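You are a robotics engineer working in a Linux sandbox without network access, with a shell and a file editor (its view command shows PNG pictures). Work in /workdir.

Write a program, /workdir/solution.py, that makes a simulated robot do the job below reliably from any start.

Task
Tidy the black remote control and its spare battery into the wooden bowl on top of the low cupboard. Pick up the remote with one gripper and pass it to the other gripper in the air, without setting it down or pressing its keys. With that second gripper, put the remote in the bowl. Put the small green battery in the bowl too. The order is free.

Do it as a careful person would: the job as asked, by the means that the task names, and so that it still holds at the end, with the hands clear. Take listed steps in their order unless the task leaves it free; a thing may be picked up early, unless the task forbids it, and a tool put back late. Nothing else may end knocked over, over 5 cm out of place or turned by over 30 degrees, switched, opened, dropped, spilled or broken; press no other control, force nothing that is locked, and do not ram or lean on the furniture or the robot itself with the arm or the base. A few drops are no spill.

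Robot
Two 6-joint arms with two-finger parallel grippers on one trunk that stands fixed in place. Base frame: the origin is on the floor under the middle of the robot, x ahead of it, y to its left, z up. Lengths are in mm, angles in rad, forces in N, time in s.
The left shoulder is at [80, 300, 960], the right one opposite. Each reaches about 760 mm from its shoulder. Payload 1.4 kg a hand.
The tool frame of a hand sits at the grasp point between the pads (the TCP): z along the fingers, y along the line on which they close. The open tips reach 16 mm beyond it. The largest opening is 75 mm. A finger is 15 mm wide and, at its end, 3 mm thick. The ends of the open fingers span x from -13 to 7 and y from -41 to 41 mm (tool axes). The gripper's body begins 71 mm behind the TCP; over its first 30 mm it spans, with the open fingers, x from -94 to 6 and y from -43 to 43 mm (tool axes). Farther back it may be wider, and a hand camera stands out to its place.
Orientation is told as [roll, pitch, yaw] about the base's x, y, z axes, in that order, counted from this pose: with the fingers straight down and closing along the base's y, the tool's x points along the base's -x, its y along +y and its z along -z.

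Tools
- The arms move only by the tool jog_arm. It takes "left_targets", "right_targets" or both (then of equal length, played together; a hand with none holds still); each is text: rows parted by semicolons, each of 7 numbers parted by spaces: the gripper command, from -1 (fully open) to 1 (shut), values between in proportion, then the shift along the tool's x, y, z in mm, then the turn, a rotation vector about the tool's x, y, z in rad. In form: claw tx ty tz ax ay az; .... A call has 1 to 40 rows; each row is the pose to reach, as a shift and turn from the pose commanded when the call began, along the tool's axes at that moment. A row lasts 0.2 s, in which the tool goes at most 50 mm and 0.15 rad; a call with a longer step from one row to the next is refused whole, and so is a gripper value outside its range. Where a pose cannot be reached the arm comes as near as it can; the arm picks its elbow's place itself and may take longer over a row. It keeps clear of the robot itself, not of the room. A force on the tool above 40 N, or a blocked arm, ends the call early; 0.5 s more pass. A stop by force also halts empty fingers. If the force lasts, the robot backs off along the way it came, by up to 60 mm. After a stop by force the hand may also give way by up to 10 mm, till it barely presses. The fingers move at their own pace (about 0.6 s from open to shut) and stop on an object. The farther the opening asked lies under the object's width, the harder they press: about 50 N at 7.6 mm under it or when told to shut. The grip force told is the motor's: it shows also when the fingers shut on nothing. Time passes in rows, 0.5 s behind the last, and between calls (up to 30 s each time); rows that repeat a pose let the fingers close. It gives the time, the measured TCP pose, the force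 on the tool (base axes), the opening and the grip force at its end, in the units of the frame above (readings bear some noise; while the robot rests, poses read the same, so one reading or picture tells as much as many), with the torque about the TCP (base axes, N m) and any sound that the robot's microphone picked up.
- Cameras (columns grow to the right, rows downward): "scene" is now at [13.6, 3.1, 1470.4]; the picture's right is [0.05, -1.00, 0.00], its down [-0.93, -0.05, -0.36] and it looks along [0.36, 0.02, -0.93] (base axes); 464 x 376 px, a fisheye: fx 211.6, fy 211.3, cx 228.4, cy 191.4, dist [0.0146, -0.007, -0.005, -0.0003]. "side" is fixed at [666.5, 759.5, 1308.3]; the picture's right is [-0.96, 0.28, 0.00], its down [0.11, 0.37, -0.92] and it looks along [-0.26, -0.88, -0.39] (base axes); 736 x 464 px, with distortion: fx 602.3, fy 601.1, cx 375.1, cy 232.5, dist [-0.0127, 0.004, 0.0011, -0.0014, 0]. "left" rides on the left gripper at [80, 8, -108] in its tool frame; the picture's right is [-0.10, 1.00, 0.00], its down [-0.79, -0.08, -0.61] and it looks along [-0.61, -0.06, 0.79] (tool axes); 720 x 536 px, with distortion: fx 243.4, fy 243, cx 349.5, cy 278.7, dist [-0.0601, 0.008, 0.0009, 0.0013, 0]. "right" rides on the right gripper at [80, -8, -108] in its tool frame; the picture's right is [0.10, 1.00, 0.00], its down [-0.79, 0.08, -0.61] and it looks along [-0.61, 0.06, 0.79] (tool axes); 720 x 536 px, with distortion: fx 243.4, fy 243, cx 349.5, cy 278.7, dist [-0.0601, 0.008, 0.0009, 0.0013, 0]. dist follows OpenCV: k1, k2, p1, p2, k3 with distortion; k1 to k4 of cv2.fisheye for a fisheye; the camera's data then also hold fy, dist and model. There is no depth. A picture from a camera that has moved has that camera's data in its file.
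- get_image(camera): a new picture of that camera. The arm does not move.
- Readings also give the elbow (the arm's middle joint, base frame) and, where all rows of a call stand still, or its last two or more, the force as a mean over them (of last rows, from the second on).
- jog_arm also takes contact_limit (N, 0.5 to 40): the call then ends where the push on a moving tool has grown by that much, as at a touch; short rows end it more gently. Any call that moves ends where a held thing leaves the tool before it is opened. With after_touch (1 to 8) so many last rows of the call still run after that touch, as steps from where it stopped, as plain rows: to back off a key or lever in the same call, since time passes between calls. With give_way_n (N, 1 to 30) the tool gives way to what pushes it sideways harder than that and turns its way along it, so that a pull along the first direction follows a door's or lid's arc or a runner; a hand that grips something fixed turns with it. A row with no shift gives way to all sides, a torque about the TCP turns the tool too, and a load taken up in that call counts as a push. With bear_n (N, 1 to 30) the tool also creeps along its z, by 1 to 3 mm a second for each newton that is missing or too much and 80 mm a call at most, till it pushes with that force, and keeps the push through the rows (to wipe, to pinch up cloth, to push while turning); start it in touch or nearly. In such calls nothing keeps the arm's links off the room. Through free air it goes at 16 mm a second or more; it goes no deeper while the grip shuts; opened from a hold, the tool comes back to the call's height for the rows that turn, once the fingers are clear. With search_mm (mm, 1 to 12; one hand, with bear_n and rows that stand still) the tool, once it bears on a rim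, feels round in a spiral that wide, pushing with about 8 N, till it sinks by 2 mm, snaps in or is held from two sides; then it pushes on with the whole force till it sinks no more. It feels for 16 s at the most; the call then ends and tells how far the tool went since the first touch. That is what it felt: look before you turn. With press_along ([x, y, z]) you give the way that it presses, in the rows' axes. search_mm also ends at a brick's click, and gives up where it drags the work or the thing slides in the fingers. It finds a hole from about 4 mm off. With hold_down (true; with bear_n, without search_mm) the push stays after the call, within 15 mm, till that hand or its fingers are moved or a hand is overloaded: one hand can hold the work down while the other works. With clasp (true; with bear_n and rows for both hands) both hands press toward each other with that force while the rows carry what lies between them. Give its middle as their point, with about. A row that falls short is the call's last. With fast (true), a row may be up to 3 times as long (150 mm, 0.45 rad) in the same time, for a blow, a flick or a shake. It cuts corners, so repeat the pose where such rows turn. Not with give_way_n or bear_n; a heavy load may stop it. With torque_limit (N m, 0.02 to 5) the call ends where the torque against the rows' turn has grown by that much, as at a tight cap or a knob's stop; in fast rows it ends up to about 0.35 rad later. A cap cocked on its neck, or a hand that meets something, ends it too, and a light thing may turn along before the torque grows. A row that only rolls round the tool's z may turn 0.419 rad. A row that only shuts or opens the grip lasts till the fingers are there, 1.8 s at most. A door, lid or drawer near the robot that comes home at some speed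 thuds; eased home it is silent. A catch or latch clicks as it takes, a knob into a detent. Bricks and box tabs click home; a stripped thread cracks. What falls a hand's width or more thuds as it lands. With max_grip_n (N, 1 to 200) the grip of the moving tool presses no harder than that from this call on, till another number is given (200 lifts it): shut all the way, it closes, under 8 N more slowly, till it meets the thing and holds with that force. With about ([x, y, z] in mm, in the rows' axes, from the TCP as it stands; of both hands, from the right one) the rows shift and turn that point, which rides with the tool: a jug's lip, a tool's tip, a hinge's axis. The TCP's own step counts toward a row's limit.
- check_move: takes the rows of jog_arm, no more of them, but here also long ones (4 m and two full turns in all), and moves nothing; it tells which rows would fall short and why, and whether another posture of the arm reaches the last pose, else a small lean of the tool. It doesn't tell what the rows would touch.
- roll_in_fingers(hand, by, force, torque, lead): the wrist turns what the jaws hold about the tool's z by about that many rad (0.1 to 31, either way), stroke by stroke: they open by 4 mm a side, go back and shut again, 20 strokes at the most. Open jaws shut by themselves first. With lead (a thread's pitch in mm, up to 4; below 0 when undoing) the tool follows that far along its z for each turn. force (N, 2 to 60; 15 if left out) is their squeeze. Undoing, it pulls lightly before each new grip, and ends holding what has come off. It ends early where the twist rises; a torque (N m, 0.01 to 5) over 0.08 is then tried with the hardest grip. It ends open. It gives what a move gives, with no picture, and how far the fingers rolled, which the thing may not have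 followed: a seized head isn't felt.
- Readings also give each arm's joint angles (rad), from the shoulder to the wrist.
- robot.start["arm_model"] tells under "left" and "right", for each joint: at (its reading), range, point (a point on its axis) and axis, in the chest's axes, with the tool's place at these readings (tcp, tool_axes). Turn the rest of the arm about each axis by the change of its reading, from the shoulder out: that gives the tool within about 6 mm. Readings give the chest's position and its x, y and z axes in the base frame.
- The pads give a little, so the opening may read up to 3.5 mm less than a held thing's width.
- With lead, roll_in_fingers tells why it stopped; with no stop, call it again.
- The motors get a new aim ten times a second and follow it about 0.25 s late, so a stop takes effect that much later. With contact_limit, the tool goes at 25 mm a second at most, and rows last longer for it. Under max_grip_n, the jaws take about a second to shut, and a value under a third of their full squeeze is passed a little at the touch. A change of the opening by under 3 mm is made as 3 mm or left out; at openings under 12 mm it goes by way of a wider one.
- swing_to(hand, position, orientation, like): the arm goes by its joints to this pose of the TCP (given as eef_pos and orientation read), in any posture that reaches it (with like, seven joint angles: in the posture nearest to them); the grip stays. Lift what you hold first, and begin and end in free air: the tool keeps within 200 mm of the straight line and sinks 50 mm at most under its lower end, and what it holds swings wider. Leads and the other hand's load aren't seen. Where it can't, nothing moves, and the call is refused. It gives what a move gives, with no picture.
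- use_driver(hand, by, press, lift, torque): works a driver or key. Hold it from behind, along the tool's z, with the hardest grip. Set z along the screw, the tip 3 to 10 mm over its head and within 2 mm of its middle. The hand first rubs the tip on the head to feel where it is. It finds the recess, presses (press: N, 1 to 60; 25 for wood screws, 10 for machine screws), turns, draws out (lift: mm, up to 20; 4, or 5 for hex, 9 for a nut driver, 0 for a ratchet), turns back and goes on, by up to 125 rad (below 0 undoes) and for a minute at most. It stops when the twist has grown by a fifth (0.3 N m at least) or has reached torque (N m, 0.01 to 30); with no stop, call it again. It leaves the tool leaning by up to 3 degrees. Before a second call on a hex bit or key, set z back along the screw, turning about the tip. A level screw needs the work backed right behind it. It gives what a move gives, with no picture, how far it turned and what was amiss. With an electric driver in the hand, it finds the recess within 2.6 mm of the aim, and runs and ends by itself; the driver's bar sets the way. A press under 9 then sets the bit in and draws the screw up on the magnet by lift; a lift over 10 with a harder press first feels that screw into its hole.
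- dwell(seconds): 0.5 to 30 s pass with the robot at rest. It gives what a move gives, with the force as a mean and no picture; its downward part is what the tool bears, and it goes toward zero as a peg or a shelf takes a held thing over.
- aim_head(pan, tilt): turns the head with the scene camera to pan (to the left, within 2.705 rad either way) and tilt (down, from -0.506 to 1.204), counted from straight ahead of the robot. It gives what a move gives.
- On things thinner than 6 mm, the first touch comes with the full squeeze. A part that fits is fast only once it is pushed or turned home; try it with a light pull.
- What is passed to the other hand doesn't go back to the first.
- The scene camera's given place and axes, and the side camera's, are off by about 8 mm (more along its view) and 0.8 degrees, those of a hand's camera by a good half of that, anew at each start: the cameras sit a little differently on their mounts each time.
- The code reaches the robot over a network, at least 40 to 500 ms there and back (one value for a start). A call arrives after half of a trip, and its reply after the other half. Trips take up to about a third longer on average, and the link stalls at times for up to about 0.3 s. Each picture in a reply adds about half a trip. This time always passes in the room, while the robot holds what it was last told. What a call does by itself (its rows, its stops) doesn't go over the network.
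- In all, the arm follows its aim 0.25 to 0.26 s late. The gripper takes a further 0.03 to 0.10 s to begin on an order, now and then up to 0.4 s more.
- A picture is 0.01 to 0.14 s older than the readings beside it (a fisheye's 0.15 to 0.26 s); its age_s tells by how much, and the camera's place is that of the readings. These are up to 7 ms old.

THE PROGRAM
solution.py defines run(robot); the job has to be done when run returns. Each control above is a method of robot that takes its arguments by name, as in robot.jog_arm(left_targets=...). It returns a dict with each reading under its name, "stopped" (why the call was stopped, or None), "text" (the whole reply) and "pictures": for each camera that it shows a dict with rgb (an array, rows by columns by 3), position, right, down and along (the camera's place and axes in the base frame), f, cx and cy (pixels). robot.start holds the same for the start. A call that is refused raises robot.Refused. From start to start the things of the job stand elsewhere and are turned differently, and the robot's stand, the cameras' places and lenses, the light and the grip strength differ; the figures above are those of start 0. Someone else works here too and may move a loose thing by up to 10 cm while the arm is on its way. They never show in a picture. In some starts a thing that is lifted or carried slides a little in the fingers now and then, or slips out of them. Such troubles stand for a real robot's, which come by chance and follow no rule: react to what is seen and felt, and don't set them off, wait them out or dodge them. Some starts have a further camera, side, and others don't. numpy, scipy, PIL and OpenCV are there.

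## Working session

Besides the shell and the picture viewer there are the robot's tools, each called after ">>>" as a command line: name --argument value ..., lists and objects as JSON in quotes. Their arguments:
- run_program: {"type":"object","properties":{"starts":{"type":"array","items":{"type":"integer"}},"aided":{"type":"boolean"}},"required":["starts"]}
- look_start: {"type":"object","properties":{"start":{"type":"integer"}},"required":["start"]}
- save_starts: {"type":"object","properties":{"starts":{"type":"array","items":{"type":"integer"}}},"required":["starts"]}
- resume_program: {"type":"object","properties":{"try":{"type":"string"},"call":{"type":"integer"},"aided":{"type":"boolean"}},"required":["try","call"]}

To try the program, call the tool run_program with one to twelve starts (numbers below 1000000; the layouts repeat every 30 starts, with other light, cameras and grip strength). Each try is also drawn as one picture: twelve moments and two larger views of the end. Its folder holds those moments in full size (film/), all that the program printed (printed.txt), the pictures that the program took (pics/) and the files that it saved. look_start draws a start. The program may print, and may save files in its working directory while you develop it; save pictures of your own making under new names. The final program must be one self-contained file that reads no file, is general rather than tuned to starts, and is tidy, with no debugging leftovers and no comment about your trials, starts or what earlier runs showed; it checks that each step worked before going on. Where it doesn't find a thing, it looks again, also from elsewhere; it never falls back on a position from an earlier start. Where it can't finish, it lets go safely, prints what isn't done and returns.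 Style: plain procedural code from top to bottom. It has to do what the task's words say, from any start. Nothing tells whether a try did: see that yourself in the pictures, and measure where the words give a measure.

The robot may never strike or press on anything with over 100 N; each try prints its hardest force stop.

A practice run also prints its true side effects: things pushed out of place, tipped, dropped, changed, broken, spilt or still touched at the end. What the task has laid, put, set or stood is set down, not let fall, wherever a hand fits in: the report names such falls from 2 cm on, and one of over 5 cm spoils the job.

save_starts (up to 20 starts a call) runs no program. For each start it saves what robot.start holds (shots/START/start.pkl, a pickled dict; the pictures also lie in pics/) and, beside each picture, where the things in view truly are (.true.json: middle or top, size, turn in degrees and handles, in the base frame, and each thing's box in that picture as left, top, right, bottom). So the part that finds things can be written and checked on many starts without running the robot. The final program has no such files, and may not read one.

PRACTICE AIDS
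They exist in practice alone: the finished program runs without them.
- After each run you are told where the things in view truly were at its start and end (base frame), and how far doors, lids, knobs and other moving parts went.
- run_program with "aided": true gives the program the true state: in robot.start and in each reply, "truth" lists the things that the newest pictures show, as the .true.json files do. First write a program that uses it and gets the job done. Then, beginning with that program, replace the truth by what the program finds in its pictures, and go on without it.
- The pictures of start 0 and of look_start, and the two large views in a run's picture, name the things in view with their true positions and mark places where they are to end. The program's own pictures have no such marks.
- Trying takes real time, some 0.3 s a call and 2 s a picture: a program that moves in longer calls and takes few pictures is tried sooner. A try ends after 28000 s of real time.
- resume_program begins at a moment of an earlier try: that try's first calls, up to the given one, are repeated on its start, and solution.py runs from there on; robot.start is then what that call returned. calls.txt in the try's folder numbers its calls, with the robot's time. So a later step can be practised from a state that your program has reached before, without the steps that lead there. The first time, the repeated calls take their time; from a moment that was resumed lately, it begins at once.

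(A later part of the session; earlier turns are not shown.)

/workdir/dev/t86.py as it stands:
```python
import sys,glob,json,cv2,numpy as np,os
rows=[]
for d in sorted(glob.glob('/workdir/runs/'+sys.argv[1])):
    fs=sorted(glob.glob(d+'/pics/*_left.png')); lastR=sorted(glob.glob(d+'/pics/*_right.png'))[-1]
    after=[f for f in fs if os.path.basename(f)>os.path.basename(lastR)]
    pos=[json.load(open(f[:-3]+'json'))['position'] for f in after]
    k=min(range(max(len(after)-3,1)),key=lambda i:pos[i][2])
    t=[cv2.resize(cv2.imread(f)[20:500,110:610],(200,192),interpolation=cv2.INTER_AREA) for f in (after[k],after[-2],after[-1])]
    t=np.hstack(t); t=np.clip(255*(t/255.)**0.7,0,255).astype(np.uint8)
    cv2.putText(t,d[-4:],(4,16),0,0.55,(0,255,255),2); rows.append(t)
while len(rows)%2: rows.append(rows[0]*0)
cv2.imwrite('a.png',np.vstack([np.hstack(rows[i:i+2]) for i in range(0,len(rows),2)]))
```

View /workdir/dev/a.png

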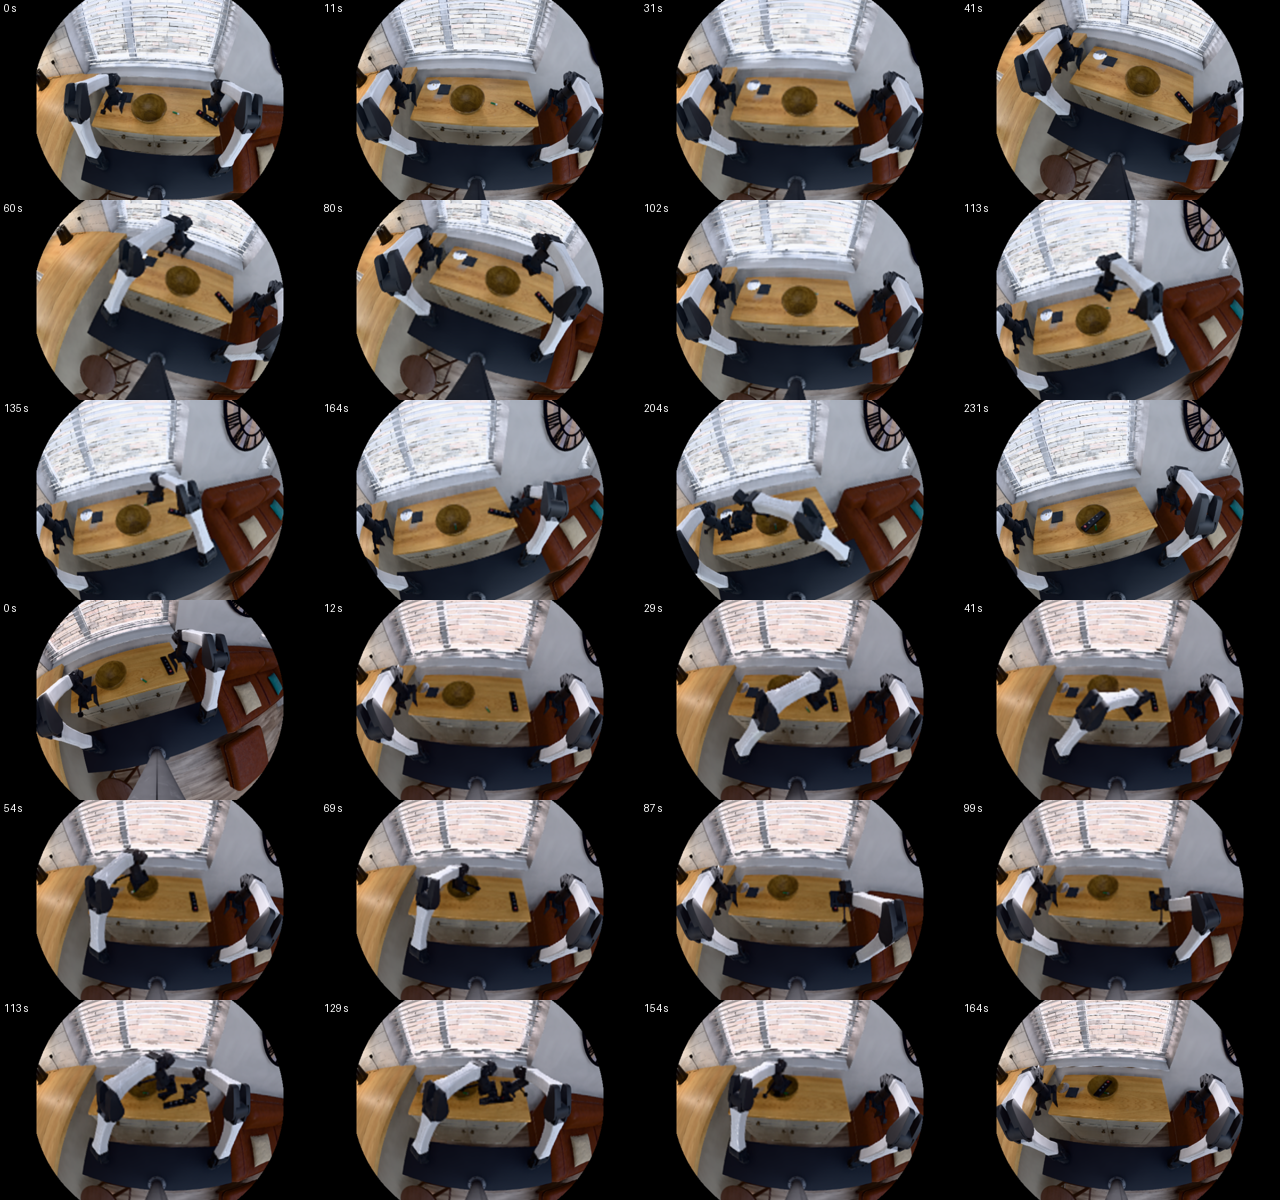

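View /workdir/dev/b.png

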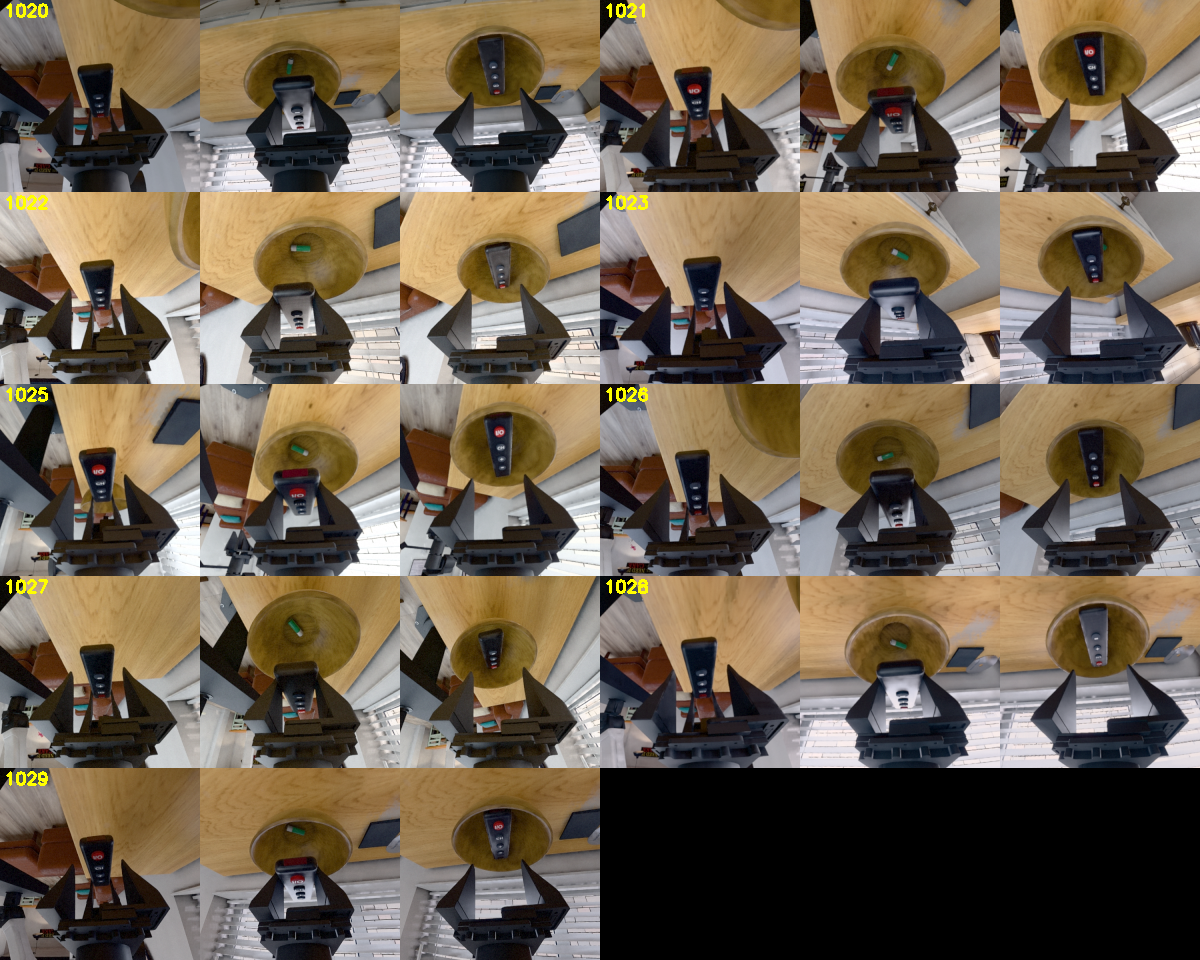

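>>> run_program --starts '[1030,1031,1032,1033,1034,1035,1036,1037,1038,1039]'

```text
start 1030: the program ran to its end; ended at 222 s after 116 calls; force stops 0; side effects: none; picture: runs/039_start1030/film.png
truly, at the start (base frame, mm): remote control middle [658.0, -201.0, 809.0], turned 2.0 degrees; wooden salad bowl middle [588.0, 142.0, 855.0], turned 29.0 degrees; rechargeable battery middle [667.0, -55.0, 807.0], turned 8.0 degrees; left games cupboard drawer middle [543.0, 375.0, 671.0], slid to 0.0 (shut 0.0, open 300.0); remote control volume down key middle [659.0, -237.0, 820.0], slid to -0.0 (shut 0.0, open 2.0); remote control volume up key middle [658.0, -203.0, 820.0], slid to -0.0 (shut 0.0, open 2.0); remote control channel key middle [657.0, -169.0, 820.0], slid to -0.0 (shut 0.0, open 2.0); slate coaster middle [683.0, 376.0, 809.0], turned -93.0 degrees; slate coaster middle [682.0, 379.0, 803.0], turned -90.0 degrees; remote control power key middle [656.0, -135.0, 820.0], slid to -0.0 (shut 0.0, open 2.0); right games cupboard drawer middle [543.0, -75.0, 671.0], slid to 0.0 (shut 0.0, open 300.0)
truly, at the end (base frame, mm): remote control middle [585.0, 144.0, 881.0], turned 80.0 degrees; wooden salad bowl middle [588.0, 142.0, 855.0], turned 30.0 degrees; rechargeable battery middle [590.0, 182.0, 826.0], turned 176.0 degrees; remote control power key middle [522.0, 155.0, 900.0], slid to -0.0 (shut 0.0, open 2.0); remote control channel key middle [555.0, 149.0, 896.0], slid to -0.0 (shut 0.0, open 2.0); remote control volume up key middle [588.0, 143.0, 892.0], slid to -0.0 (shut 0.0, open 2.0); left games cupboard drawer middle [543.0, 375.0, 671.0], slid to 0.0 (shut 0.0, open 300.0); slate coaster middle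 [683.0, 376.0, 809.0], turned -93.0 degrees; slate coaster middle [682.0, 379.0, 803.0], turned -90.0 degrees; remote control volume down key middle [622.0, 137.0, 888.0], slid to -0.0 (shut 0.0, open 2.0)
truly, parts that move: left games cupboard drawer slides from 0 (shut) to 300 (open) mm: 0 at the start, 0 to 0 on the way, 0 at the end; remote control volume down key slides from 0 (shut) to 2 (open) mm: -0 at the start, -0 to -0 on the way, -0 at the end; remote control volume up key slides from 0 (shut) to 2 (open) mm: -0 at the start, -0 to -0 on the way, -0 at the end; remote control channel key slides from 0 (shut) to 2 (open) mm: -0 at the start, -0 to -0 on the way, -0 at the end; remote control power key slides from 0 (shut) to 2 (open) mm: -0 at the start, -0 to -0 on the way, -0 at the end; right games cupboard drawer slides from 0 (shut) to 300 (open) mm: 0 at the start, 0 to 0 on the way, 0 at the end; lounge blind slat 29 turns from -75 (shut) to 75 (open) degrees: -22 at the start, -22 to -22 on the way, -22 at the end; lounge blind slat 28 turns from -75 (shut) to 75 (open) degrees: -22 at the start, -22 to -22 on the way, -22 at the end
The remote is in the bowl.
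The battery is in the bowl.

start 1031: the program ran to its end; ended at 112 s after 72 calls; force stops 0; side effects: none; picture: runs/039_start1031/film.png
truly, at the start (base frame, mm): remote control middle [545.0, -290.0, 809.0], turned 140.0 degrees; wooden salad bowl middle [452.0, 263.0, 855.0], turned 180.0 degrees; rechargeable battery middle [542.0, 102.0, 807.0], turned 139.0 degrees; remote control power key middle [502.0, -340.0, 820.0], slid to -0.0 (shut 0.0, open 2.0); remote control channel key middle [524.0, -314.0, 820.0], slid to -0.0 (shut 0.0, open 2.0); left games cupboard drawer middle [493.0, 325.0, 671.0], slid to 0.0 (shut 0.0, open 300.0); remote control volume up key middle [546.0, -288.0, 820.0], slid to -0.0 (shut 0.0, open 2.0); slate coaster middle [580.0, 398.0, 809.0], turned -93.0 degrees; slate coaster middle [579.0, 401.0, 803.0], turned -90.0 degrees; remote control volume down key middle [568.0, -263.0, 820.0], slid to -0.0 (shut 0.0, open 2.0); film disc middle [632.0, 511.0, 801.0], turned -180.0 degrees
truly, at the end (base frame, mm): remote control middle [451.0, 265.0, 883.0], turned -134.0 degrees; wooden salad bowl middle [452.0, 263.0, 855.0], turned 180.0 degrees; rechargeable battery middle [430.0, 268.0, 815.0], turned 21.0 degrees; remote control volume down key middle [426.0, 290.0, 897.0], slid to -0.0 (shut 0.0, open 2.0); remote control volume up key middle [450.0, 266.0, 894.0], slid to -0.0 (shut 0.0, open 2.0); remote control channel key middle [475.0, 243.0, 892.0], slid to -0.0 (shut 0.0, open 2.0); remote control power key middle [499.0, 219.0, 890.0], slid to -0.0 (shut 0.0, open 2.0); slate coaster middle [580.0, 398.0, 809.0], turned -93.0 degrees; slate coaster middle [579.0, 401.0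, 803.0], turned -90.0 degrees; left games cupboard drawer middle [493.0, 325.0, 671.0], slid to 0.0 (shut 0.0, open 300.0); film disc middle [632.0, 511.0, 801.0], turned -180.0 degrees
truly, parts that move: remote control power key slides from 0 (shut) to 2 (open) mm: -0 at the start, -0 to -0 on the way, -0 at the end; remote control channel key slides from 0 (shut) to 2 (open) mm: -0 at the start, -0 to -0 on the way, -0 at the end; left games cupboard drawer slides from 0 (shut) to 300 (open) mm: 0 at the start, 0 to 0 on the way, 0 at the end; remote control volume up key slides from 0 (shut) to 2 (open) mm: -0 at the start, -0 to -0 on the way, -0 at the end; remote control volume down key slides from 0 (shut) to 2 (open) mm: -0 at the start, -0 to -0 on the way, -0 at the end; right games cupboard drawer slides from 0 (shut) to 300 (open) mm: 0 at the start, 0 to 0 on the way, 0 at the end; lounge blind slat 29 turns from -75 (shut) to 75 (open) degrees: -22 at the start, -22 to -22 on the way, -22 at the end; lounge blind slat 28 turns from -75 (shut) to 75 (open) degrees: -22 at the start, -22 to -22 on the way, -22 at the end
The remote is in the bowl.
The battery is in the bowl.

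start 1032: the program ran to its end; ended at 124 s after 72 calls; force stops 0; side effects: none; picture: runs/039_start1032/film.png
truly, at the start (base frame, mm): remote control middle [567.0, -178.0, 809.0], turned 151.0 degrees; wooden salad bowl middle [505.0, 187.0, 855.0], turned 180.0 degrees; rechargeable battery middle [415.0, 40.0, 807.0], turned 139.0 degrees; remote control power key middle [535.0, -236.0, 820.0], slid to -0.0 (shut 0.0, open 2.0); remote control channel key middle [552.0, -206.0, 820.0], slid to -0.0 (shut 0.0, open 2.0); remote control volume up key middle [568.0, -176.0, 820.0], slid to -0.0 (shut 0.0, open 2.0); remote control volume down key middle [584.0, -146.0, 820.0], slid to -0.0 (shut 0.0, open 2.0); left games cupboard drawer middle [493.0, 325.0, 671.0], slid to 0.0 (shut 0.0, open 300.0); right games cupboard drawer middle [493.0, -125.0, 671.0], slid to 0.0 (shut 0.0, open 300.0); slate coaster middle [633.0, 322.0, 809.0], turned -93.0 degrees; slate coaster middle [632.0, 325.0, 803.0], turned -90.0 degrees; film disc middle [685.0, 435.0, 801.0], turned -180.0 degrees
truly, at the end (base frame, mm): remote control middle [509.0, 190.0, 882.0], turned -140.0 degrees; wooden salad bowl middle [505.0, 187.0, 855.0], turned 180.0 degrees; rechargeable battery middle [504.0, 190.0, 815.0], turned -152.0 degrees; remote control volume down key middle [484.0, 215.0, 892.0], slid to -0.0 (shut 0.0, open 2.0); remote control volume up key middle [506.0, 189.0, 893.0], slid to -0.0 (shut 0.0, open 2.0); remote control channel key middle [527.0, 164.0, 894.0], slid to -0.0 (shut 0.0, open 2.0); remote control power key middle [549.0, 138.0, 894.0], slid to -0.0 (shut 0.0, open 2.0); left games cupboard drawer middle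 [493.0, 325.0, 671.0], slid to 0.0 (shut 0.0, open 300.0); slate coaster middle [633.0, 322.0, 809.0], turned -93.0 degrees; slate coaster middle [632.0, 325.0, 803.0], turned -90.0 degrees; film disc middle [685.0, 435.0, 801.0], turned -180.0 degrees
truly, parts that move: remote control power key slides from 0 (shut) to 2 (open) mm: -0 at the start, -0 to -0 on the way, -0 at the end; remote control channel key slides from 0 (shut) to 2 (open) mm: -0 at the start, -0 to -0 on the way, -0 at the end; remote control volume up key slides from 0 (shut) to 2 (open) mm: -0 at the start, -0 to -0 on the way, -0 at the end; remote control volume down key slides from 0 (shut) to 2 (open) mm: -0 at the start, -0 to -0 on the way, -0 at the end; left games cupboard drawer slides from 0 (shut) to 300 (open) mm: 0 at the start, 0 to 0 on the way, 0 at the end; right games cupboard drawer slides from 0 (shut) to 300 (open) mm: 0 at the start, 0 to 0 on the way, 0 at the end; lounge blind slat 29 turns from -75 (shut) to 75 (open) degrees: -22 at the start, -22 to -22 on the way, -22 at the end; lounge blind slat 28 turns from -75 (shut) to 75 (open) degrees: -22 at the start, -22 to -22 on the way, -22 at the end
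The remote is in the bowl.
The battery is in the bowl.

start 1033: the program ran to its end; ended at 149 s after 94 calls; force stops 0; side effects: none; picture: runs/039_start1033/film.png
truly, at the start (base frame, mm): remote control middle [543.0, -184.0, 809.0], turned -10.0 degrees; wooden salad bowl middle [443.0, 226.0, 855.0], turned -86.0 degrees; rechargeable battery middle [544.0, 26.0, 807.0], turned -2.0 degrees; remote control volume down key middle [537.0, -219.0, 820.0], slid to -0.0 (shut 0.0, open 2.0); remote control volume up key middle [543.0, -186.0, 820.0], slid to -0.0 (shut 0.0, open 2.0); remote control channel key middle [549.0, -153.0, 820.0], slid to -0.0 (shut 0.0, open 2.0); left games cupboard drawer middle [493.0, 325.0, 671.0], slid to 0.0 (shut 0.0, open 300.0); remote control power key middle [555.0, -119.0, 820.0], slid to -0.0 (shut 0.0, open 2.0); slate coaster middle [633.0, 351.0, 809.0], turned -93.0 degrees; slate coaster middle [632.0, 354.0, 803.0], turned -90.0 degrees; right games cupboard drawer middle [493.0, -125.0, 671.0], slid to 0.0 (shut 0.0, open 300.0); film disc middle [685.0, 463.0, 801.0], turned -180.0 degrees
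truly, at the end (base frame, mm): remote control middle [440.0, 227.0, 882.0], turned 74.0 degrees; wooden salad bowl middle [443.0, 226.0, 855.0], turned -86.0 degrees; remote control power key middle [378.0, 245.0, 901.0], slid to -0.0 (shut 0.0, open 2.0); remote control channel key middle [411.0, 236.0, 897.0], slid to -0.0 (shut 0.0, open 2.0); remote control volume up key middle [443.0, 226.0, 892.0], slid to -0.0 (shut 0.0, open 2.0); remote control volume down key middle [475.0, 217.0, 888.0], slid to -0.0 (shut 0.0, open 2.0); slate coaster middle [633.0, 351.0, 809.0], turned -93.0 degrees; left games cupboard drawer middle [493.0, 325.0, 671.0], slid to 0.0 (shut 0.0, open 300.0); slate coaster middle [632.0, 354.0, 803.0], turned -90.0 degrees; film disc middle [685.0, 463.0, 801.0], turned -180.0 degrees
truly, parts that move: remote control volume down key slides from 0 (shut) to 2 (open) mm: -0 at the start, -0 to -0 on the way, -0 at the end; remote control volume up key slides from 0 (shut) to 2 (open) mm: -0 at the start, -0 to -0 on the way, -0 at the end; remote control channel key slides from 0 (shut) to 2 (open) mm: -0 at the start, -0 to -0 on the way, -0 at the end; left games cupboard drawer slides from 0 (shut) to 300 (open) mm: 0 at the start, 0 to 0 on the way, 0 at the end; remote control power key slides from 0 (shut) to 2 (open) mm: -0 at the start, -0 to -0 on the way, -0 at the end; right games cupboard drawer slides from 0 (shut) to 300 (open) mm: 0 at the start, 0 to 0 on the way, 0 at the end; lounge blind slat 29 turns from -75 (shut) to 75 (open) degrees: -22 at the start, -22 to -22 on the way, -22 at the end; lounge blind slat 28 turns from -75 (shut) to 75 (open) degrees: -22 at the start, -22 to -22 on the way, -22 at the end
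Setback: stopped in row 5 (right hand): the held thing left the tool; the commanded pose is now the measured one
Setback: stopped in row 1 (right hand): the held thing left the tool; the commanded pose is now the measured one
The remote is in the bowl.
The battery is in the bowl.

start 1034: the program ran to its end; ended at 165 s after 95 calls; force stops 0; side effects: none; picture: runs/039_start1034/film.png
truly, at the start (base frame, mm): remote control middle [563.0, -216.0, 809.0], turned 2.0 degrees; wooden salad bowl middle [574.0, 171.0, 855.0], turned 67.0 degrees; rechargeable battery middle [352.0, 23.0, 807.0], turned 55.0 degrees; remote control volume down key middle [564.0, -252.0, 820.0], slid to -0.0 (shut 0.0, open 2.0); remote control volume up key middle [563.0, -218.0, 820.0], slid to -0.0 (shut 0.0, open 2.0); remote control channel key middle [562.0, -184.0, 820.0], slid to -0.0 (shut 0.0, open 2.0); left games cupboard drawer middle [443.0, 325.0, 671.0], slid to 0.0 (shut 0.0, open 300.0); remote control power key middle [561.0, -150.0, 820.0], slid to -0.0 (shut 0.0, open 2.0); slate coaster middle [618.0, 398.0, 809.0], turned -93.0 degrees; slate coaster middle [617.0, 401.0, 803.0], turned -90.0 degrees; right games cupboard drawer middle [443.0, -125.0, 671.0], slid to 0.0 (shut 0.0, open 300.0); film disc middle [670.0, 511.0, 801.0], turned -180.0 degrees
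truly, at the end (base frame, mm): remote control middle [573.0, 175.0, 882.0], turned 57.0 degrees; wooden salad bowl middle [574.0, 171.0, 855.0], turned 67.0 degrees; rechargeable battery middle [584.0, 185.0, 815.0], turned -4.0 degrees; remote control power key middle [518.0, 208.0, 901.0], slid to -0.0 (shut 0.0, open 2.0); remote control channel key middle [546.0, 190.0, 897.0], slid to -0.0 (shut 0.0, open 2.0); left games cupboard drawer middle [443.0, 325.0, 671.0], slid to 0.0 (shut 0.0, open 300.0); slate coaster middle [618.0, 398.0, 809.0], turned -93.0 degrees; slate coaster middle [617.0, 401.0, 803.0], turned -90.0 degrees; remote control volume up key middle [575.0, 172.0, 893.0], slid to -0.0 (shut 0.0, open 2.0); remote control volume down key middle [603.0, 155.0, 889.0], slid to -0.0 (shut 0.0, open 2.0); film disc middle [670.0, 511.0, 801.0], turned -180.0 degrees; right games cupboard drawer middle [443.0, -125.0, 671.0], slid to 0.0 (shut 0.0, open 300.0)
truly, parts that move: remote control volume down key slides from 0 (shut) to 2 (open) mm: -0 at the start, -0 to -0 on the way, -0 at the end; remote control volume up key slides from 0 (shut) to 2 (open) mm: -0 at the start, -0 to -0 on the way, -0 at the end; remote control channel key slides from 0 (shut) to 2 (open) mm: -0 at the start, -0 to -0 on the way, -0 at the end; left games cupboard drawer slides from 0 (shut) to 300 (open) mm: 0 at the start, 0 to 0 on the way, 0 at the end; remote control power key slides from 0 (shut) to 2 (open) mm: -0 at the start, -0 to -0 on the way, -0 at the end; right games cupboard drawer slides from 0 (shut) to 300 (open) mm: 0 at the start, 0 to 0 on the way, 0 at the end; lounge blind slat 29 turns from -75 (shut) to 75 (open) degrees: -22 at the start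, -22 to -22 on the way, -22 at the end; lounge blind slat 28 turns from -75 (shut) to 75 (open) degrees: -22 at the start, -22 to -22 on the way, -22 at the end
Setback: stopped in row 5 (right hand): the held thing left the tool; the commanded pose is now the measured one
The remote is in the bowl.
The battery is in the bowl.

start 1035: the program ran to its end; ended at 129 s after 73 calls; force stops 0; side effects: none; picture: runs/039_start1035/film.png
truly, at the start (base frame, mm): remote control middle [486.0, -204.0, 809.0], turned 15.0 degrees; wooden salad bowl middle [486.0, 170.0, 855.0], turned 168.0 degrees; rechargeable battery middle [433.0, -53.0, 807.0], turned 35.0 degrees; remote control volume down key middle [495.0, -239.0, 820.0], slid to -0.0 (shut 0.0, open 2.0); remote control volume up key middle [487.0, -206.0, 820.0], slid to -0.0 (shut 0.0, open 2.0); remote control channel key middle [478.0, -173.0, 820.0], slid to -0.0 (shut 0.0, open 2.0); remote control power key middle [469.0, -140.0, 820.0], slid to -0.0 (shut 0.0, open 2.0); left games cupboard drawer middle [493.0, 325.0, 671.0], slid to 0.0 (shut 0.0, open 300.0); right games cupboard drawer middle [493.0, -125.0, 671.0], slid to 0.0 (shut 0.0, open 300.0); slate coaster middle [662.0, 398.0, 809.0], turned -93.0 degrees
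truly, at the end (base frame, mm): remote control middle [484.0, 172.0, 883.0], turned -86.0 degrees; wooden salad bowl middle [486.0, 170.0, 855.0], turned 168.0 degrees; rechargeable battery middle [454.0, 171.0, 815.0], turned 179.0 degrees; remote control volume down key middle [449.0, 167.0, 898.0], slid to -0.0 (shut 0.0, open 2.0); remote control volume up key middle [483.0, 170.0, 894.0], slid to -0.0 (shut 0.0, open 2.0); remote control channel key middle [517.0, 173.0, 891.0], slid to -0.0 (shut 0.0, open 2.0); remote control power key middle [550.0, 176.0, 888.0], slid to -0.0 (shut 0.0, open 2.0); left games cupboard drawer middle [493.0, 325.0, 671.0], slid to 0.0 (shut 0.0, open 300.0); slate coaster middle [662.0, 398.0, 809.0], turned -93.0 degrees; slate coaster middle [661.0, 401.0, 803.0], turned -90.0 degrees
truly, parts that move: remote control volume down key slides from 0 (shut) to 2 (open) mm: -0 at the start, -0 to -0 on the way, -0 at the end; remote control volume up key slides from 0 (shut) to 2 (open) mm: -0 at the start, -0 to -0 on the way, -0 at the end; remote control channel key slides from 0 (shut) to 2 (open) mm: -0 at the start, -0 to -0 on the way, -0 at the end; remote control power key slides from 0 (shut) to 2 (open) mm: -0 at the start, -0 to -0 on the way, -0 at the end; left games cupboard drawer slides from 0 (shut) to 300 (open) mm: 0 at the start, 0 to 0 on the way, 0 at the end; right games cupboard drawer slides from 0 (shut) to 300 (open) mm: 0 at the start, 0 to 0 on the way, 0 at the end; lounge blind slat 29 turns from -75 (shut) to 75 (open) degrees: -22 at the start, -22 to -22 on the way, -22 at the end; lounge blind slat 28 turns from -75 (shut) to 75 (open) degrees: -22 at the start, -22 to -22 on the way, -22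 at the end
The remote is in the bowl.
The battery is in the bowl.

start 1036: the program ran to its end; ended at 125 s after 72 calls; force stops 0; side effects: none; picture: runs/039_start1036/film.png
truly, at the start (base frame, mm): remote control middle [399.0, -132.0, 809.0], turned -155.0 degrees; wooden salad bowl middle [502.0, 199.0, 855.0], turned 173.0 degrees; rechargeable battery middle [532.0, 12.0, 807.0], turned -57.0 degrees; remote control power key middle [426.0, -192.0, 820.0], slid to -0.0 (shut 0.0, open 2.0); remote control channel key middle [412.0, -161.0, 820.0], slid to -0.0 (shut 0.0, open 2.0); remote control volume up key middle [398.0, -130.0, 820.0], slid to -0.0 (shut 0.0, open 2.0); remote control volume down key middle [384.0, -99.0, 820.0], slid to -0.0 (shut 0.0, open 2.0); left games cupboard drawer middle [493.0, 325.0, 671.0], slid to 0.0 (shut 0.0, open 300.0); right games cupboard drawer middle [493.0, -125.0, 671.0], slid to 0.0 (shut 0.0, open 300.0); slate coaster middle [598.0, 398.0, 809.0], turned -93.0 degrees; film disc middle [651.0, 511.0, 801.0], turned -180.0 degrees
truly, at the end (base frame, mm): remote control middle [503.0, 203.0, 882.0], turned -160.0 degrees; wooden salad bowl middle [502.0, 199.0, 855.0], turned 173.0 degrees; rechargeable battery middle [500.0, 208.0, 815.0], turned 22.0 degrees; remote control volume down key middle [490.0, 235.0, 898.0], slid to -0.0 (shut 0.0, open 2.0); remote control volume up key middle [502.0, 203.0, 894.0], slid to -0.0 (shut 0.0, open 2.0); remote control channel key middle [514.0, 172.0, 889.0], slid to -0.0 (shut 0.0, open 2.0); slate coaster middle [598.0, 398.0, 809.0], turned -93.0 degrees; slate coaster middle [597.0, 401.0, 803.0], turned -90.0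 degrees; remote control power key middle [526.0, 140.0, 885.0], slid to -0.0 (shut 0.0, open 2.0); left games cupboard drawer middle [493.0, 325.0, 671.0], slid to 0.0 (shut 0.0, open 300.0); film disc middle [651.0, 511.0, 801.0], turned -180.0 degrees
truly, parts that move: remote control power key slides from 0 (shut) to 2 (open) mm: -0 at the start, -0 to -0 on the way, -0 at the end; remote control channel key slides from 0 (shut) to 2 (open) mm: -0 at the start, -0 to -0 on the way, -0 at the end; remote control volume up key slides from 0 (shut) to 2 (open) mm: -0 at the start, -0 to -0 on the way, -0 at the end; remote control volume down key slides from 0 (shut) to 2 (open) mm: -0 at the start, -0 to -0 on the way, -0 at the end; left games cupboard drawer slides from 0 (shut) to 300 (open) mm: 0 at the start, 0 to 0 on the way, 0 at the end; right games cupboard drawer slides from 0 (shut) to 300 (open) mm: 0 at the start, 0 to 0 on the way, 0 at the end; lounge blind slat 29 turns from -75 (shut) to 75 (open) degrees: -22 at the start, -22 to -22 on the way, -22 at the end; lounge blind slat 28 turns from -75 (shut) to 75 (open) degrees: -22 at the start, -22 to -22 on the way, -22 at the end
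The remote is in the bowl.
The battery is in the bowl.

start 1037: the program ran to its end; ended at 128 s after 73 calls; force stops 0; side effects: none; picture: runs/039_start1037/film.png
truly, at the start (base frame, mm): remote control middle [521.0, -279.0, 809.0], turned -166.0 degrees; wooden salad bowl middle [520.0, 211.0, 855.0], turned -89.0 degrees; rechargeable battery middle [497.0, 7.0, 807.0], turned -126.0 degrees; remote control volume up key middle [521.0, -277.0, 820.0], slid to -0.0 (shut 0.0, open 2.0); remote control volume down key middle [513.0, -244.0, 820.0], slid to -0.0 (shut 0.0, open 2.0); remote control channel key middle [529.0, -310.0, 820.0], slid to -0.0 (shut 0.0, open 2.0); remote control power key middle [537.0, -343.0, 820.0], slid to -0.0 (shut 0.0, open 2.0); left games cupboard drawer middle [493.0, 325.0, 671.0], slid to 0.0 (shut 0.0, open 300.0); right games cupboard drawer middle [493.0, -125.0, 671.0], slid to 0.0 (shut 0.0, open 300.0); slate coaster middle [594.0, 398.0, 809.0], turned -93.0 degrees
truly, at the end (base frame, mm): remote control middle [515.0, 210.0, 882.0], turned 90.0 degrees; wooden salad bowl middle [520.0, 211.0, 855.0], turned -89.0 degrees; rechargeable battery middle [520.0, 217.0, 815.0], turned 165.0 degrees; remote control power key middle [452.0, 210.0, 904.0], slid to -0.0 (shut 0.0, open 2.0); remote control channel key middle [486.0, 210.0, 898.0], slid to -0.0 (shut 0.0, open 2.0); remote control volume up key middle [519.0, 210.0, 893.0], slid to -0.0 (shut 0.0, open 2.0); remote control volume down key middle [553.0, 210.0, 888.0], slid to -0.0 (shut 0.0, open 2.0); slate coaster middle [594.0, 398.0, 809.0], turned -93.0 degrees; slate coaster middle [593.0, 401.0, 803.0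], turned -90.0 degrees; left games cupboard drawer middle [493.0, 325.0, 671.0], slid to 0.0 (shut 0.0, open 300.0); film disc middle [646.0, 511.0, 801.0], turned -180.0 degrees
truly, parts that move: remote control volume up key slides from 0 (shut) to 2 (open) mm: -0 at the start, -0 to -0 on the way, -0 at the end; remote control volume down key slides from 0 (shut) to 2 (open) mm: -0 at the start, -0 to -0 on the way, -0 at the end; remote control channel key slides from 0 (shut) to 2 (open) mm: -0 at the start, -0 to -0 on the way, -0 at the end; remote control power key slides from 0 (shut) to 2 (open) mm: -0 at the start, -0 to -0 on the way, -0 at the end; left games cupboard drawer slides from 0 (shut) to 300 (open) mm: 0 at the start, 0 to 0 on the way, 0 at the end; right games cupboard drawer slides from 0 (shut) to 300 (open) mm: 0 at the start, 0 to 0 on the way, 0 at the end; lounge blind slat 29 turns from -75 (shut) to 75 (open) degrees: -22 at the start, -22 to -22 on the way, -22 at the end; lounge blind slat 28 turns from -75 (shut) to 75 (open) degrees: -22 at the start, -22 to -22 on the way, -22 at the end
The remote is in the bowl.
The battery is in the bowl.

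start 1038: the program ran to its end; ended at 127 s after 79 calls; force stops 0; side effects: none; picture: runs/039_start1038/film.png
truly, at the start (base frame, mm): remote control middle [495.0, -276.0, 809.0], turned 27.0 degrees; wooden salad bowl middle [551.0, 134.0, 855.0], turned 83.0 degrees; rechargeable battery middle [428.0, -45.0, 807.0], turned -118.0 degrees; remote control channel key middle [480.0, -248.0, 820.0], slid to -0.0 (shut 0.0, open 2.0); remote control volume up key middle [496.0, -278.0, 820.0], slid to -0.0 (shut 0.0, open 2.0); remote control power key middle [465.0, -217.0, 820.0], slid to -0.0 (shut 0.0, open 2.0); remote control volume down key middle [512.0, -308.0, 820.0], slid to -0.0 (shut 0.0, open 2.0); left games cupboard drawer middle [493.0, 325.0, 671.0], slid to 0.0 (shut 0.0, open 300.0); slate coaster middle [633.0, 333.0, 809.0], turned -93.0 degrees; slate coaster middle [632.0, 336.0, 803.0], turned -90.0 degrees; right games cupboard drawer middle [493.0, -125.0, 671.0], slid to 0.0 (shut 0.0, open 300.0); film disc middle [685.0, 445.0, 801.0], turned -180.0 degrees
truly, at the end (base frame, mm): remote control middle [550.0, 138.0, 882.0], turned -132.0 degrees; wooden salad bowl middle [551.0, 134.0, 855.0], turned 83.0 degrees; rechargeable battery middle [558.0, 147.0, 815.0], turned 173.0 degrees; remote control volume down key middle [524.0, 161.0, 898.0], slid to -0.0 (shut 0.0, open 2.0); remote control volume up key middle [549.0, 138.0, 894.0], slid to -0.0 (shut 0.0, open 2.0); left games cupboard drawer middle [493.0, 325.0, 671.0], slid to 0.0 (shut 0.0, open 300.0); slate coaster middle [633.0, 333.0, 809.0], turned -93.0 degrees; slate coaster middle [632.0, 336.0, 803.0], turned -90.0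 degrees; remote control channel key middle [574.0, 115.0, 890.0], slid to -0.0 (shut 0.0, open 2.0); film disc middle [685.0, 445.0, 801.0], turned -180.0 degrees; remote control power key middle [599.0, 93.0, 886.0], slid to -0.0 (shut 0.0, open 2.0)
truly, parts that move: remote control channel key slides from 0 (shut) to 2 (open) mm: -0 at the start, -0 to -0 on the way, -0 at the end; remote control volume up key slides from 0 (shut) to 2 (open) mm: -0 at the start, -0 to -0 on the way, -0 at the end; remote control power key slides from 0 (shut) to 2 (open) mm: -0 at the start, -0 to -0 on the way, -0 at the end; remote control volume down key slides from 0 (shut) to 2 (open) mm: -0 at the start, -0 to -0 on the way, -0 at the end; left games cupboard drawer slides from 0 (shut) to 300 (open) mm: 0 at the start, 0 to 0 on the way, 0 at the end; right games cupboard drawer slides from 0 (shut) to 300 (open) mm: 0 at the start, 0 to 0 on the way, 0 at the end; lounge blind slat 29 turns from -75 (shut) to 75 (open) degrees: -22 at the start, -22 to -22 on the way, -22 at the end; lounge blind slat 28 turns from -75 (shut) to 75 (open) degrees: -22 at the start, -22 to -22 on the way, -22 at the end
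The remote is in the bowl.
The battery is in the bowl.

start 1039: the program ran to its end; ended at 111 s after 72 calls; force stops 0; side effects: none; picture: runs/039_start1039/film.png
truly, at the start (base frame, mm): remote control middle [462.0, -203.0, 809.0], turned -28.0 degrees; wooden salad bowl middle [465.0, 142.0, 855.0], turned -44.0 degrees; rechargeable battery middle [563.0, -68.0, 807.0], turned 100.0 degrees; remote control volume down key middle [445.0, -235.0, 820.0], slid to -0.0 (shut 0.0, open 2.0); remote control volume up key middle [461.0, -205.0, 820.0], slid to -0.0 (shut 0.0, open 2.0); remote control channel key middle [477.0, -175.0, 820.0], slid to -0.0 (shut 0.0, open 2.0); remote control power key middle [493.0, -145.0, 820.0], slid to -0.0 (shut 0.0, open 2.0); left games cupboard drawer middle [493.0, 325.0, 671.0], slid to 0.0 (shut 0.0, open 300.0); right games cupboard drawer middle [493.0, -125.0, 671.0], slid to 0.0 (shut 0.0, open 300.0); slate coaster middle [579.0, 398.0, 809.0], turned -93.0 degrees; slate coaster middle [578.0, 401.0, 803.0], turned -90.0 degrees
truly, at the end (base frame, mm): remote control middle [462.0, 145.0, 882.0], turned 74.0 degrees; wooden salad bowl middle [465.0, 142.0, 855.0], turned -44.0 degrees; rechargeable battery middle [446.0, 143.0, 815.0], turned -32.0 degrees; remote control power key middle [400.0, 160.0, 901.0], slid to -0.0 (shut 0.0, open 2.0); remote control channel key middle [432.0, 151.0, 897.0], slid to -0.0 (shut 0.0, open 2.0); remote control volume up key middle [465.0, 142.0, 893.0], slid to -0.0 (shut 0.0, open 2.0); slate coaster middle [579.0, 398.0, 809.0], turned -93.0 degrees; slate coaster middle [578.0, 401.0, 803.0], turned -90.0 degrees; remote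 control volume down key middle [497.0, 134.0, 889.0], slid to -0.0 (shut 0.0, open 2.0); left games cupboard drawer middle [493.0, 325.0, 671.0], slid to 0.0 (shut 0.0, open 300.0); film disc middle [631.0, 511.0, 801.0], turned -180.0 degrees
truly, parts that move: remote control volume down key slides from 0 (shut) to 2 (open) mm: -0 at the start, -0 to -0 on the way, -0 at the end; remote control volume up key slides from 0 (shut) to 2 (open) mm: -0 at the start, -0 to -0 on the way, -0 at the end; remote control channel key slides from 0 (shut) to 2 (open) mm: -0 at the start, -0 to -0 on the way, -0 at the end; remote control power key slides from 0 (shut) to 2 (open) mm: -0 at the start, -0 to -0 on the way, -0 at the end; left games cupboard drawer slides from 0 (shut) to 300 (open) mm: 0 at the start, 0 to 0 on the way, 0 at the end; right games cupboard drawer slides from 0 (shut) to 300 (open) mm: 0 at the start, 0 to 0 on the way, 0 at the end
The remote is in the bowl.
The battery is in the bowl.
```

```bash
cd /workdir/dev; python t86.py '039_*'; cp a.png b.png; python - <<'E'
import cv2,numpy as np,glob
d='/workdir/runs/039_start1033'
fs=sorted(glob.glob(d+'/pics/*_left.png'))[-2:]
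top=np.hstack([cv2.resize(cv2.imread(f)[60:360,190:510],(640,600),interpolation=cv2.INTER_CUBIC) for f in fs])
cv2.imwrite('a.png',np.vstack([np.clip(255*(top/255.)**0.7,0,255).astype(np.uint8),cv2.imread(d+'/film.png')[:600]]))
E
cmp /workdir/solution.py /workdir/runs/039_start1033/solution.py && cmp /workdir/solution.py solution_037.py && echo same file; grep -c "left the tool" /workdir/runs/03[789]_*/printed.txt | grep -v ':0'
```

```text
same file
/workdir/runs/037_start1017/printed.txt:2
/workdir/runs/038_start1023/printed.txt:1
/workdir/runs/039_start1033/printed.txt:2
/workdir/runs/039_start1034/printed.txt:1
```

View /workdir/dev/a.png

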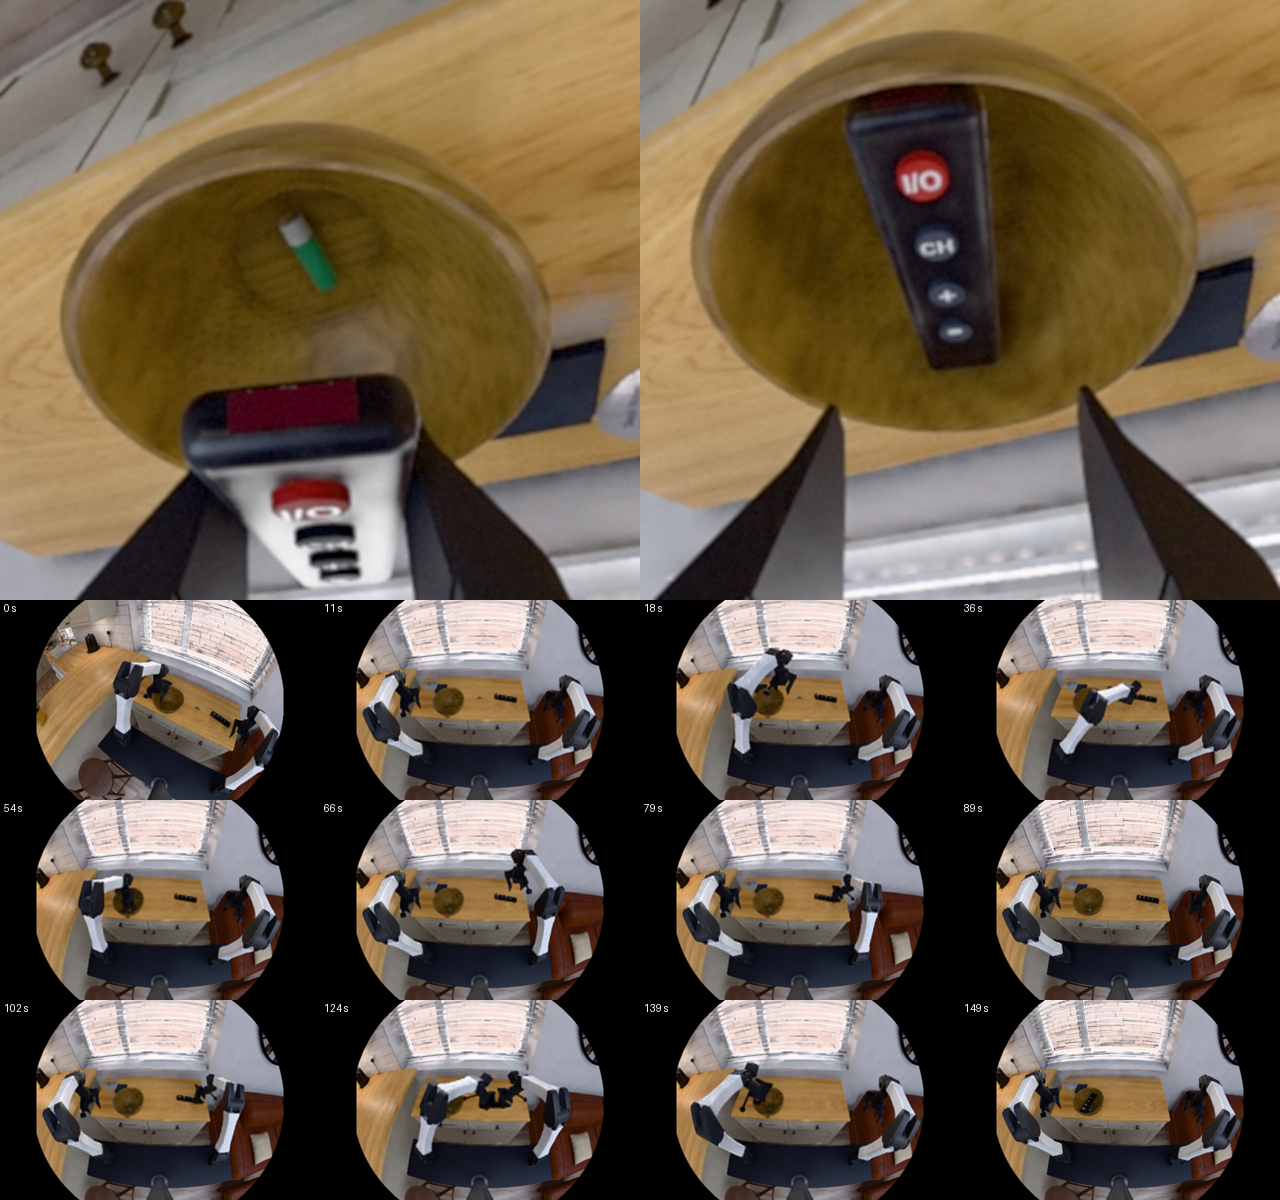

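View /workdir/dev/b.png

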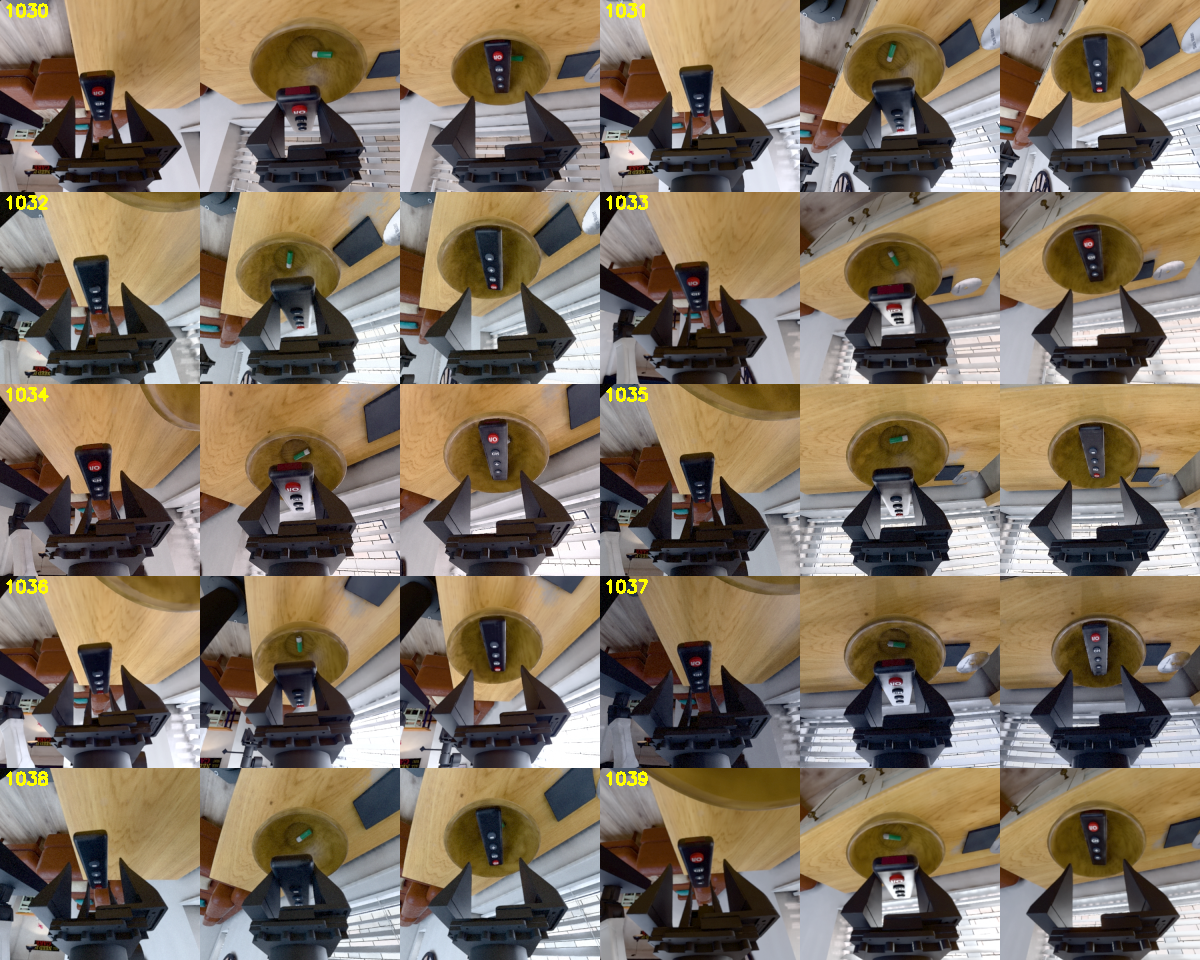

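```bash
cd /workdir; for r in 038_start1023 039_start1034; do echo -n "$r: "; ls runs/$r/pics | grep png | grep -v '^000' | sed 's/.*_//; s/.png//' | uniq -c | awk '{printf "%s x%s, ", $2, $1}'; echo; done; python -c "import ast;ast.parse(open('solution.py').read())"; grep -c "development" solution.py; wc -l solution.py
```

```text
038_start1023: scene x1, left x6, right x3, scene x1, right x3, left x5, 
039_start1034: scene x1, left x6, right x3, scene x1, right x3, left x5, 
0
1325 solution.py
```

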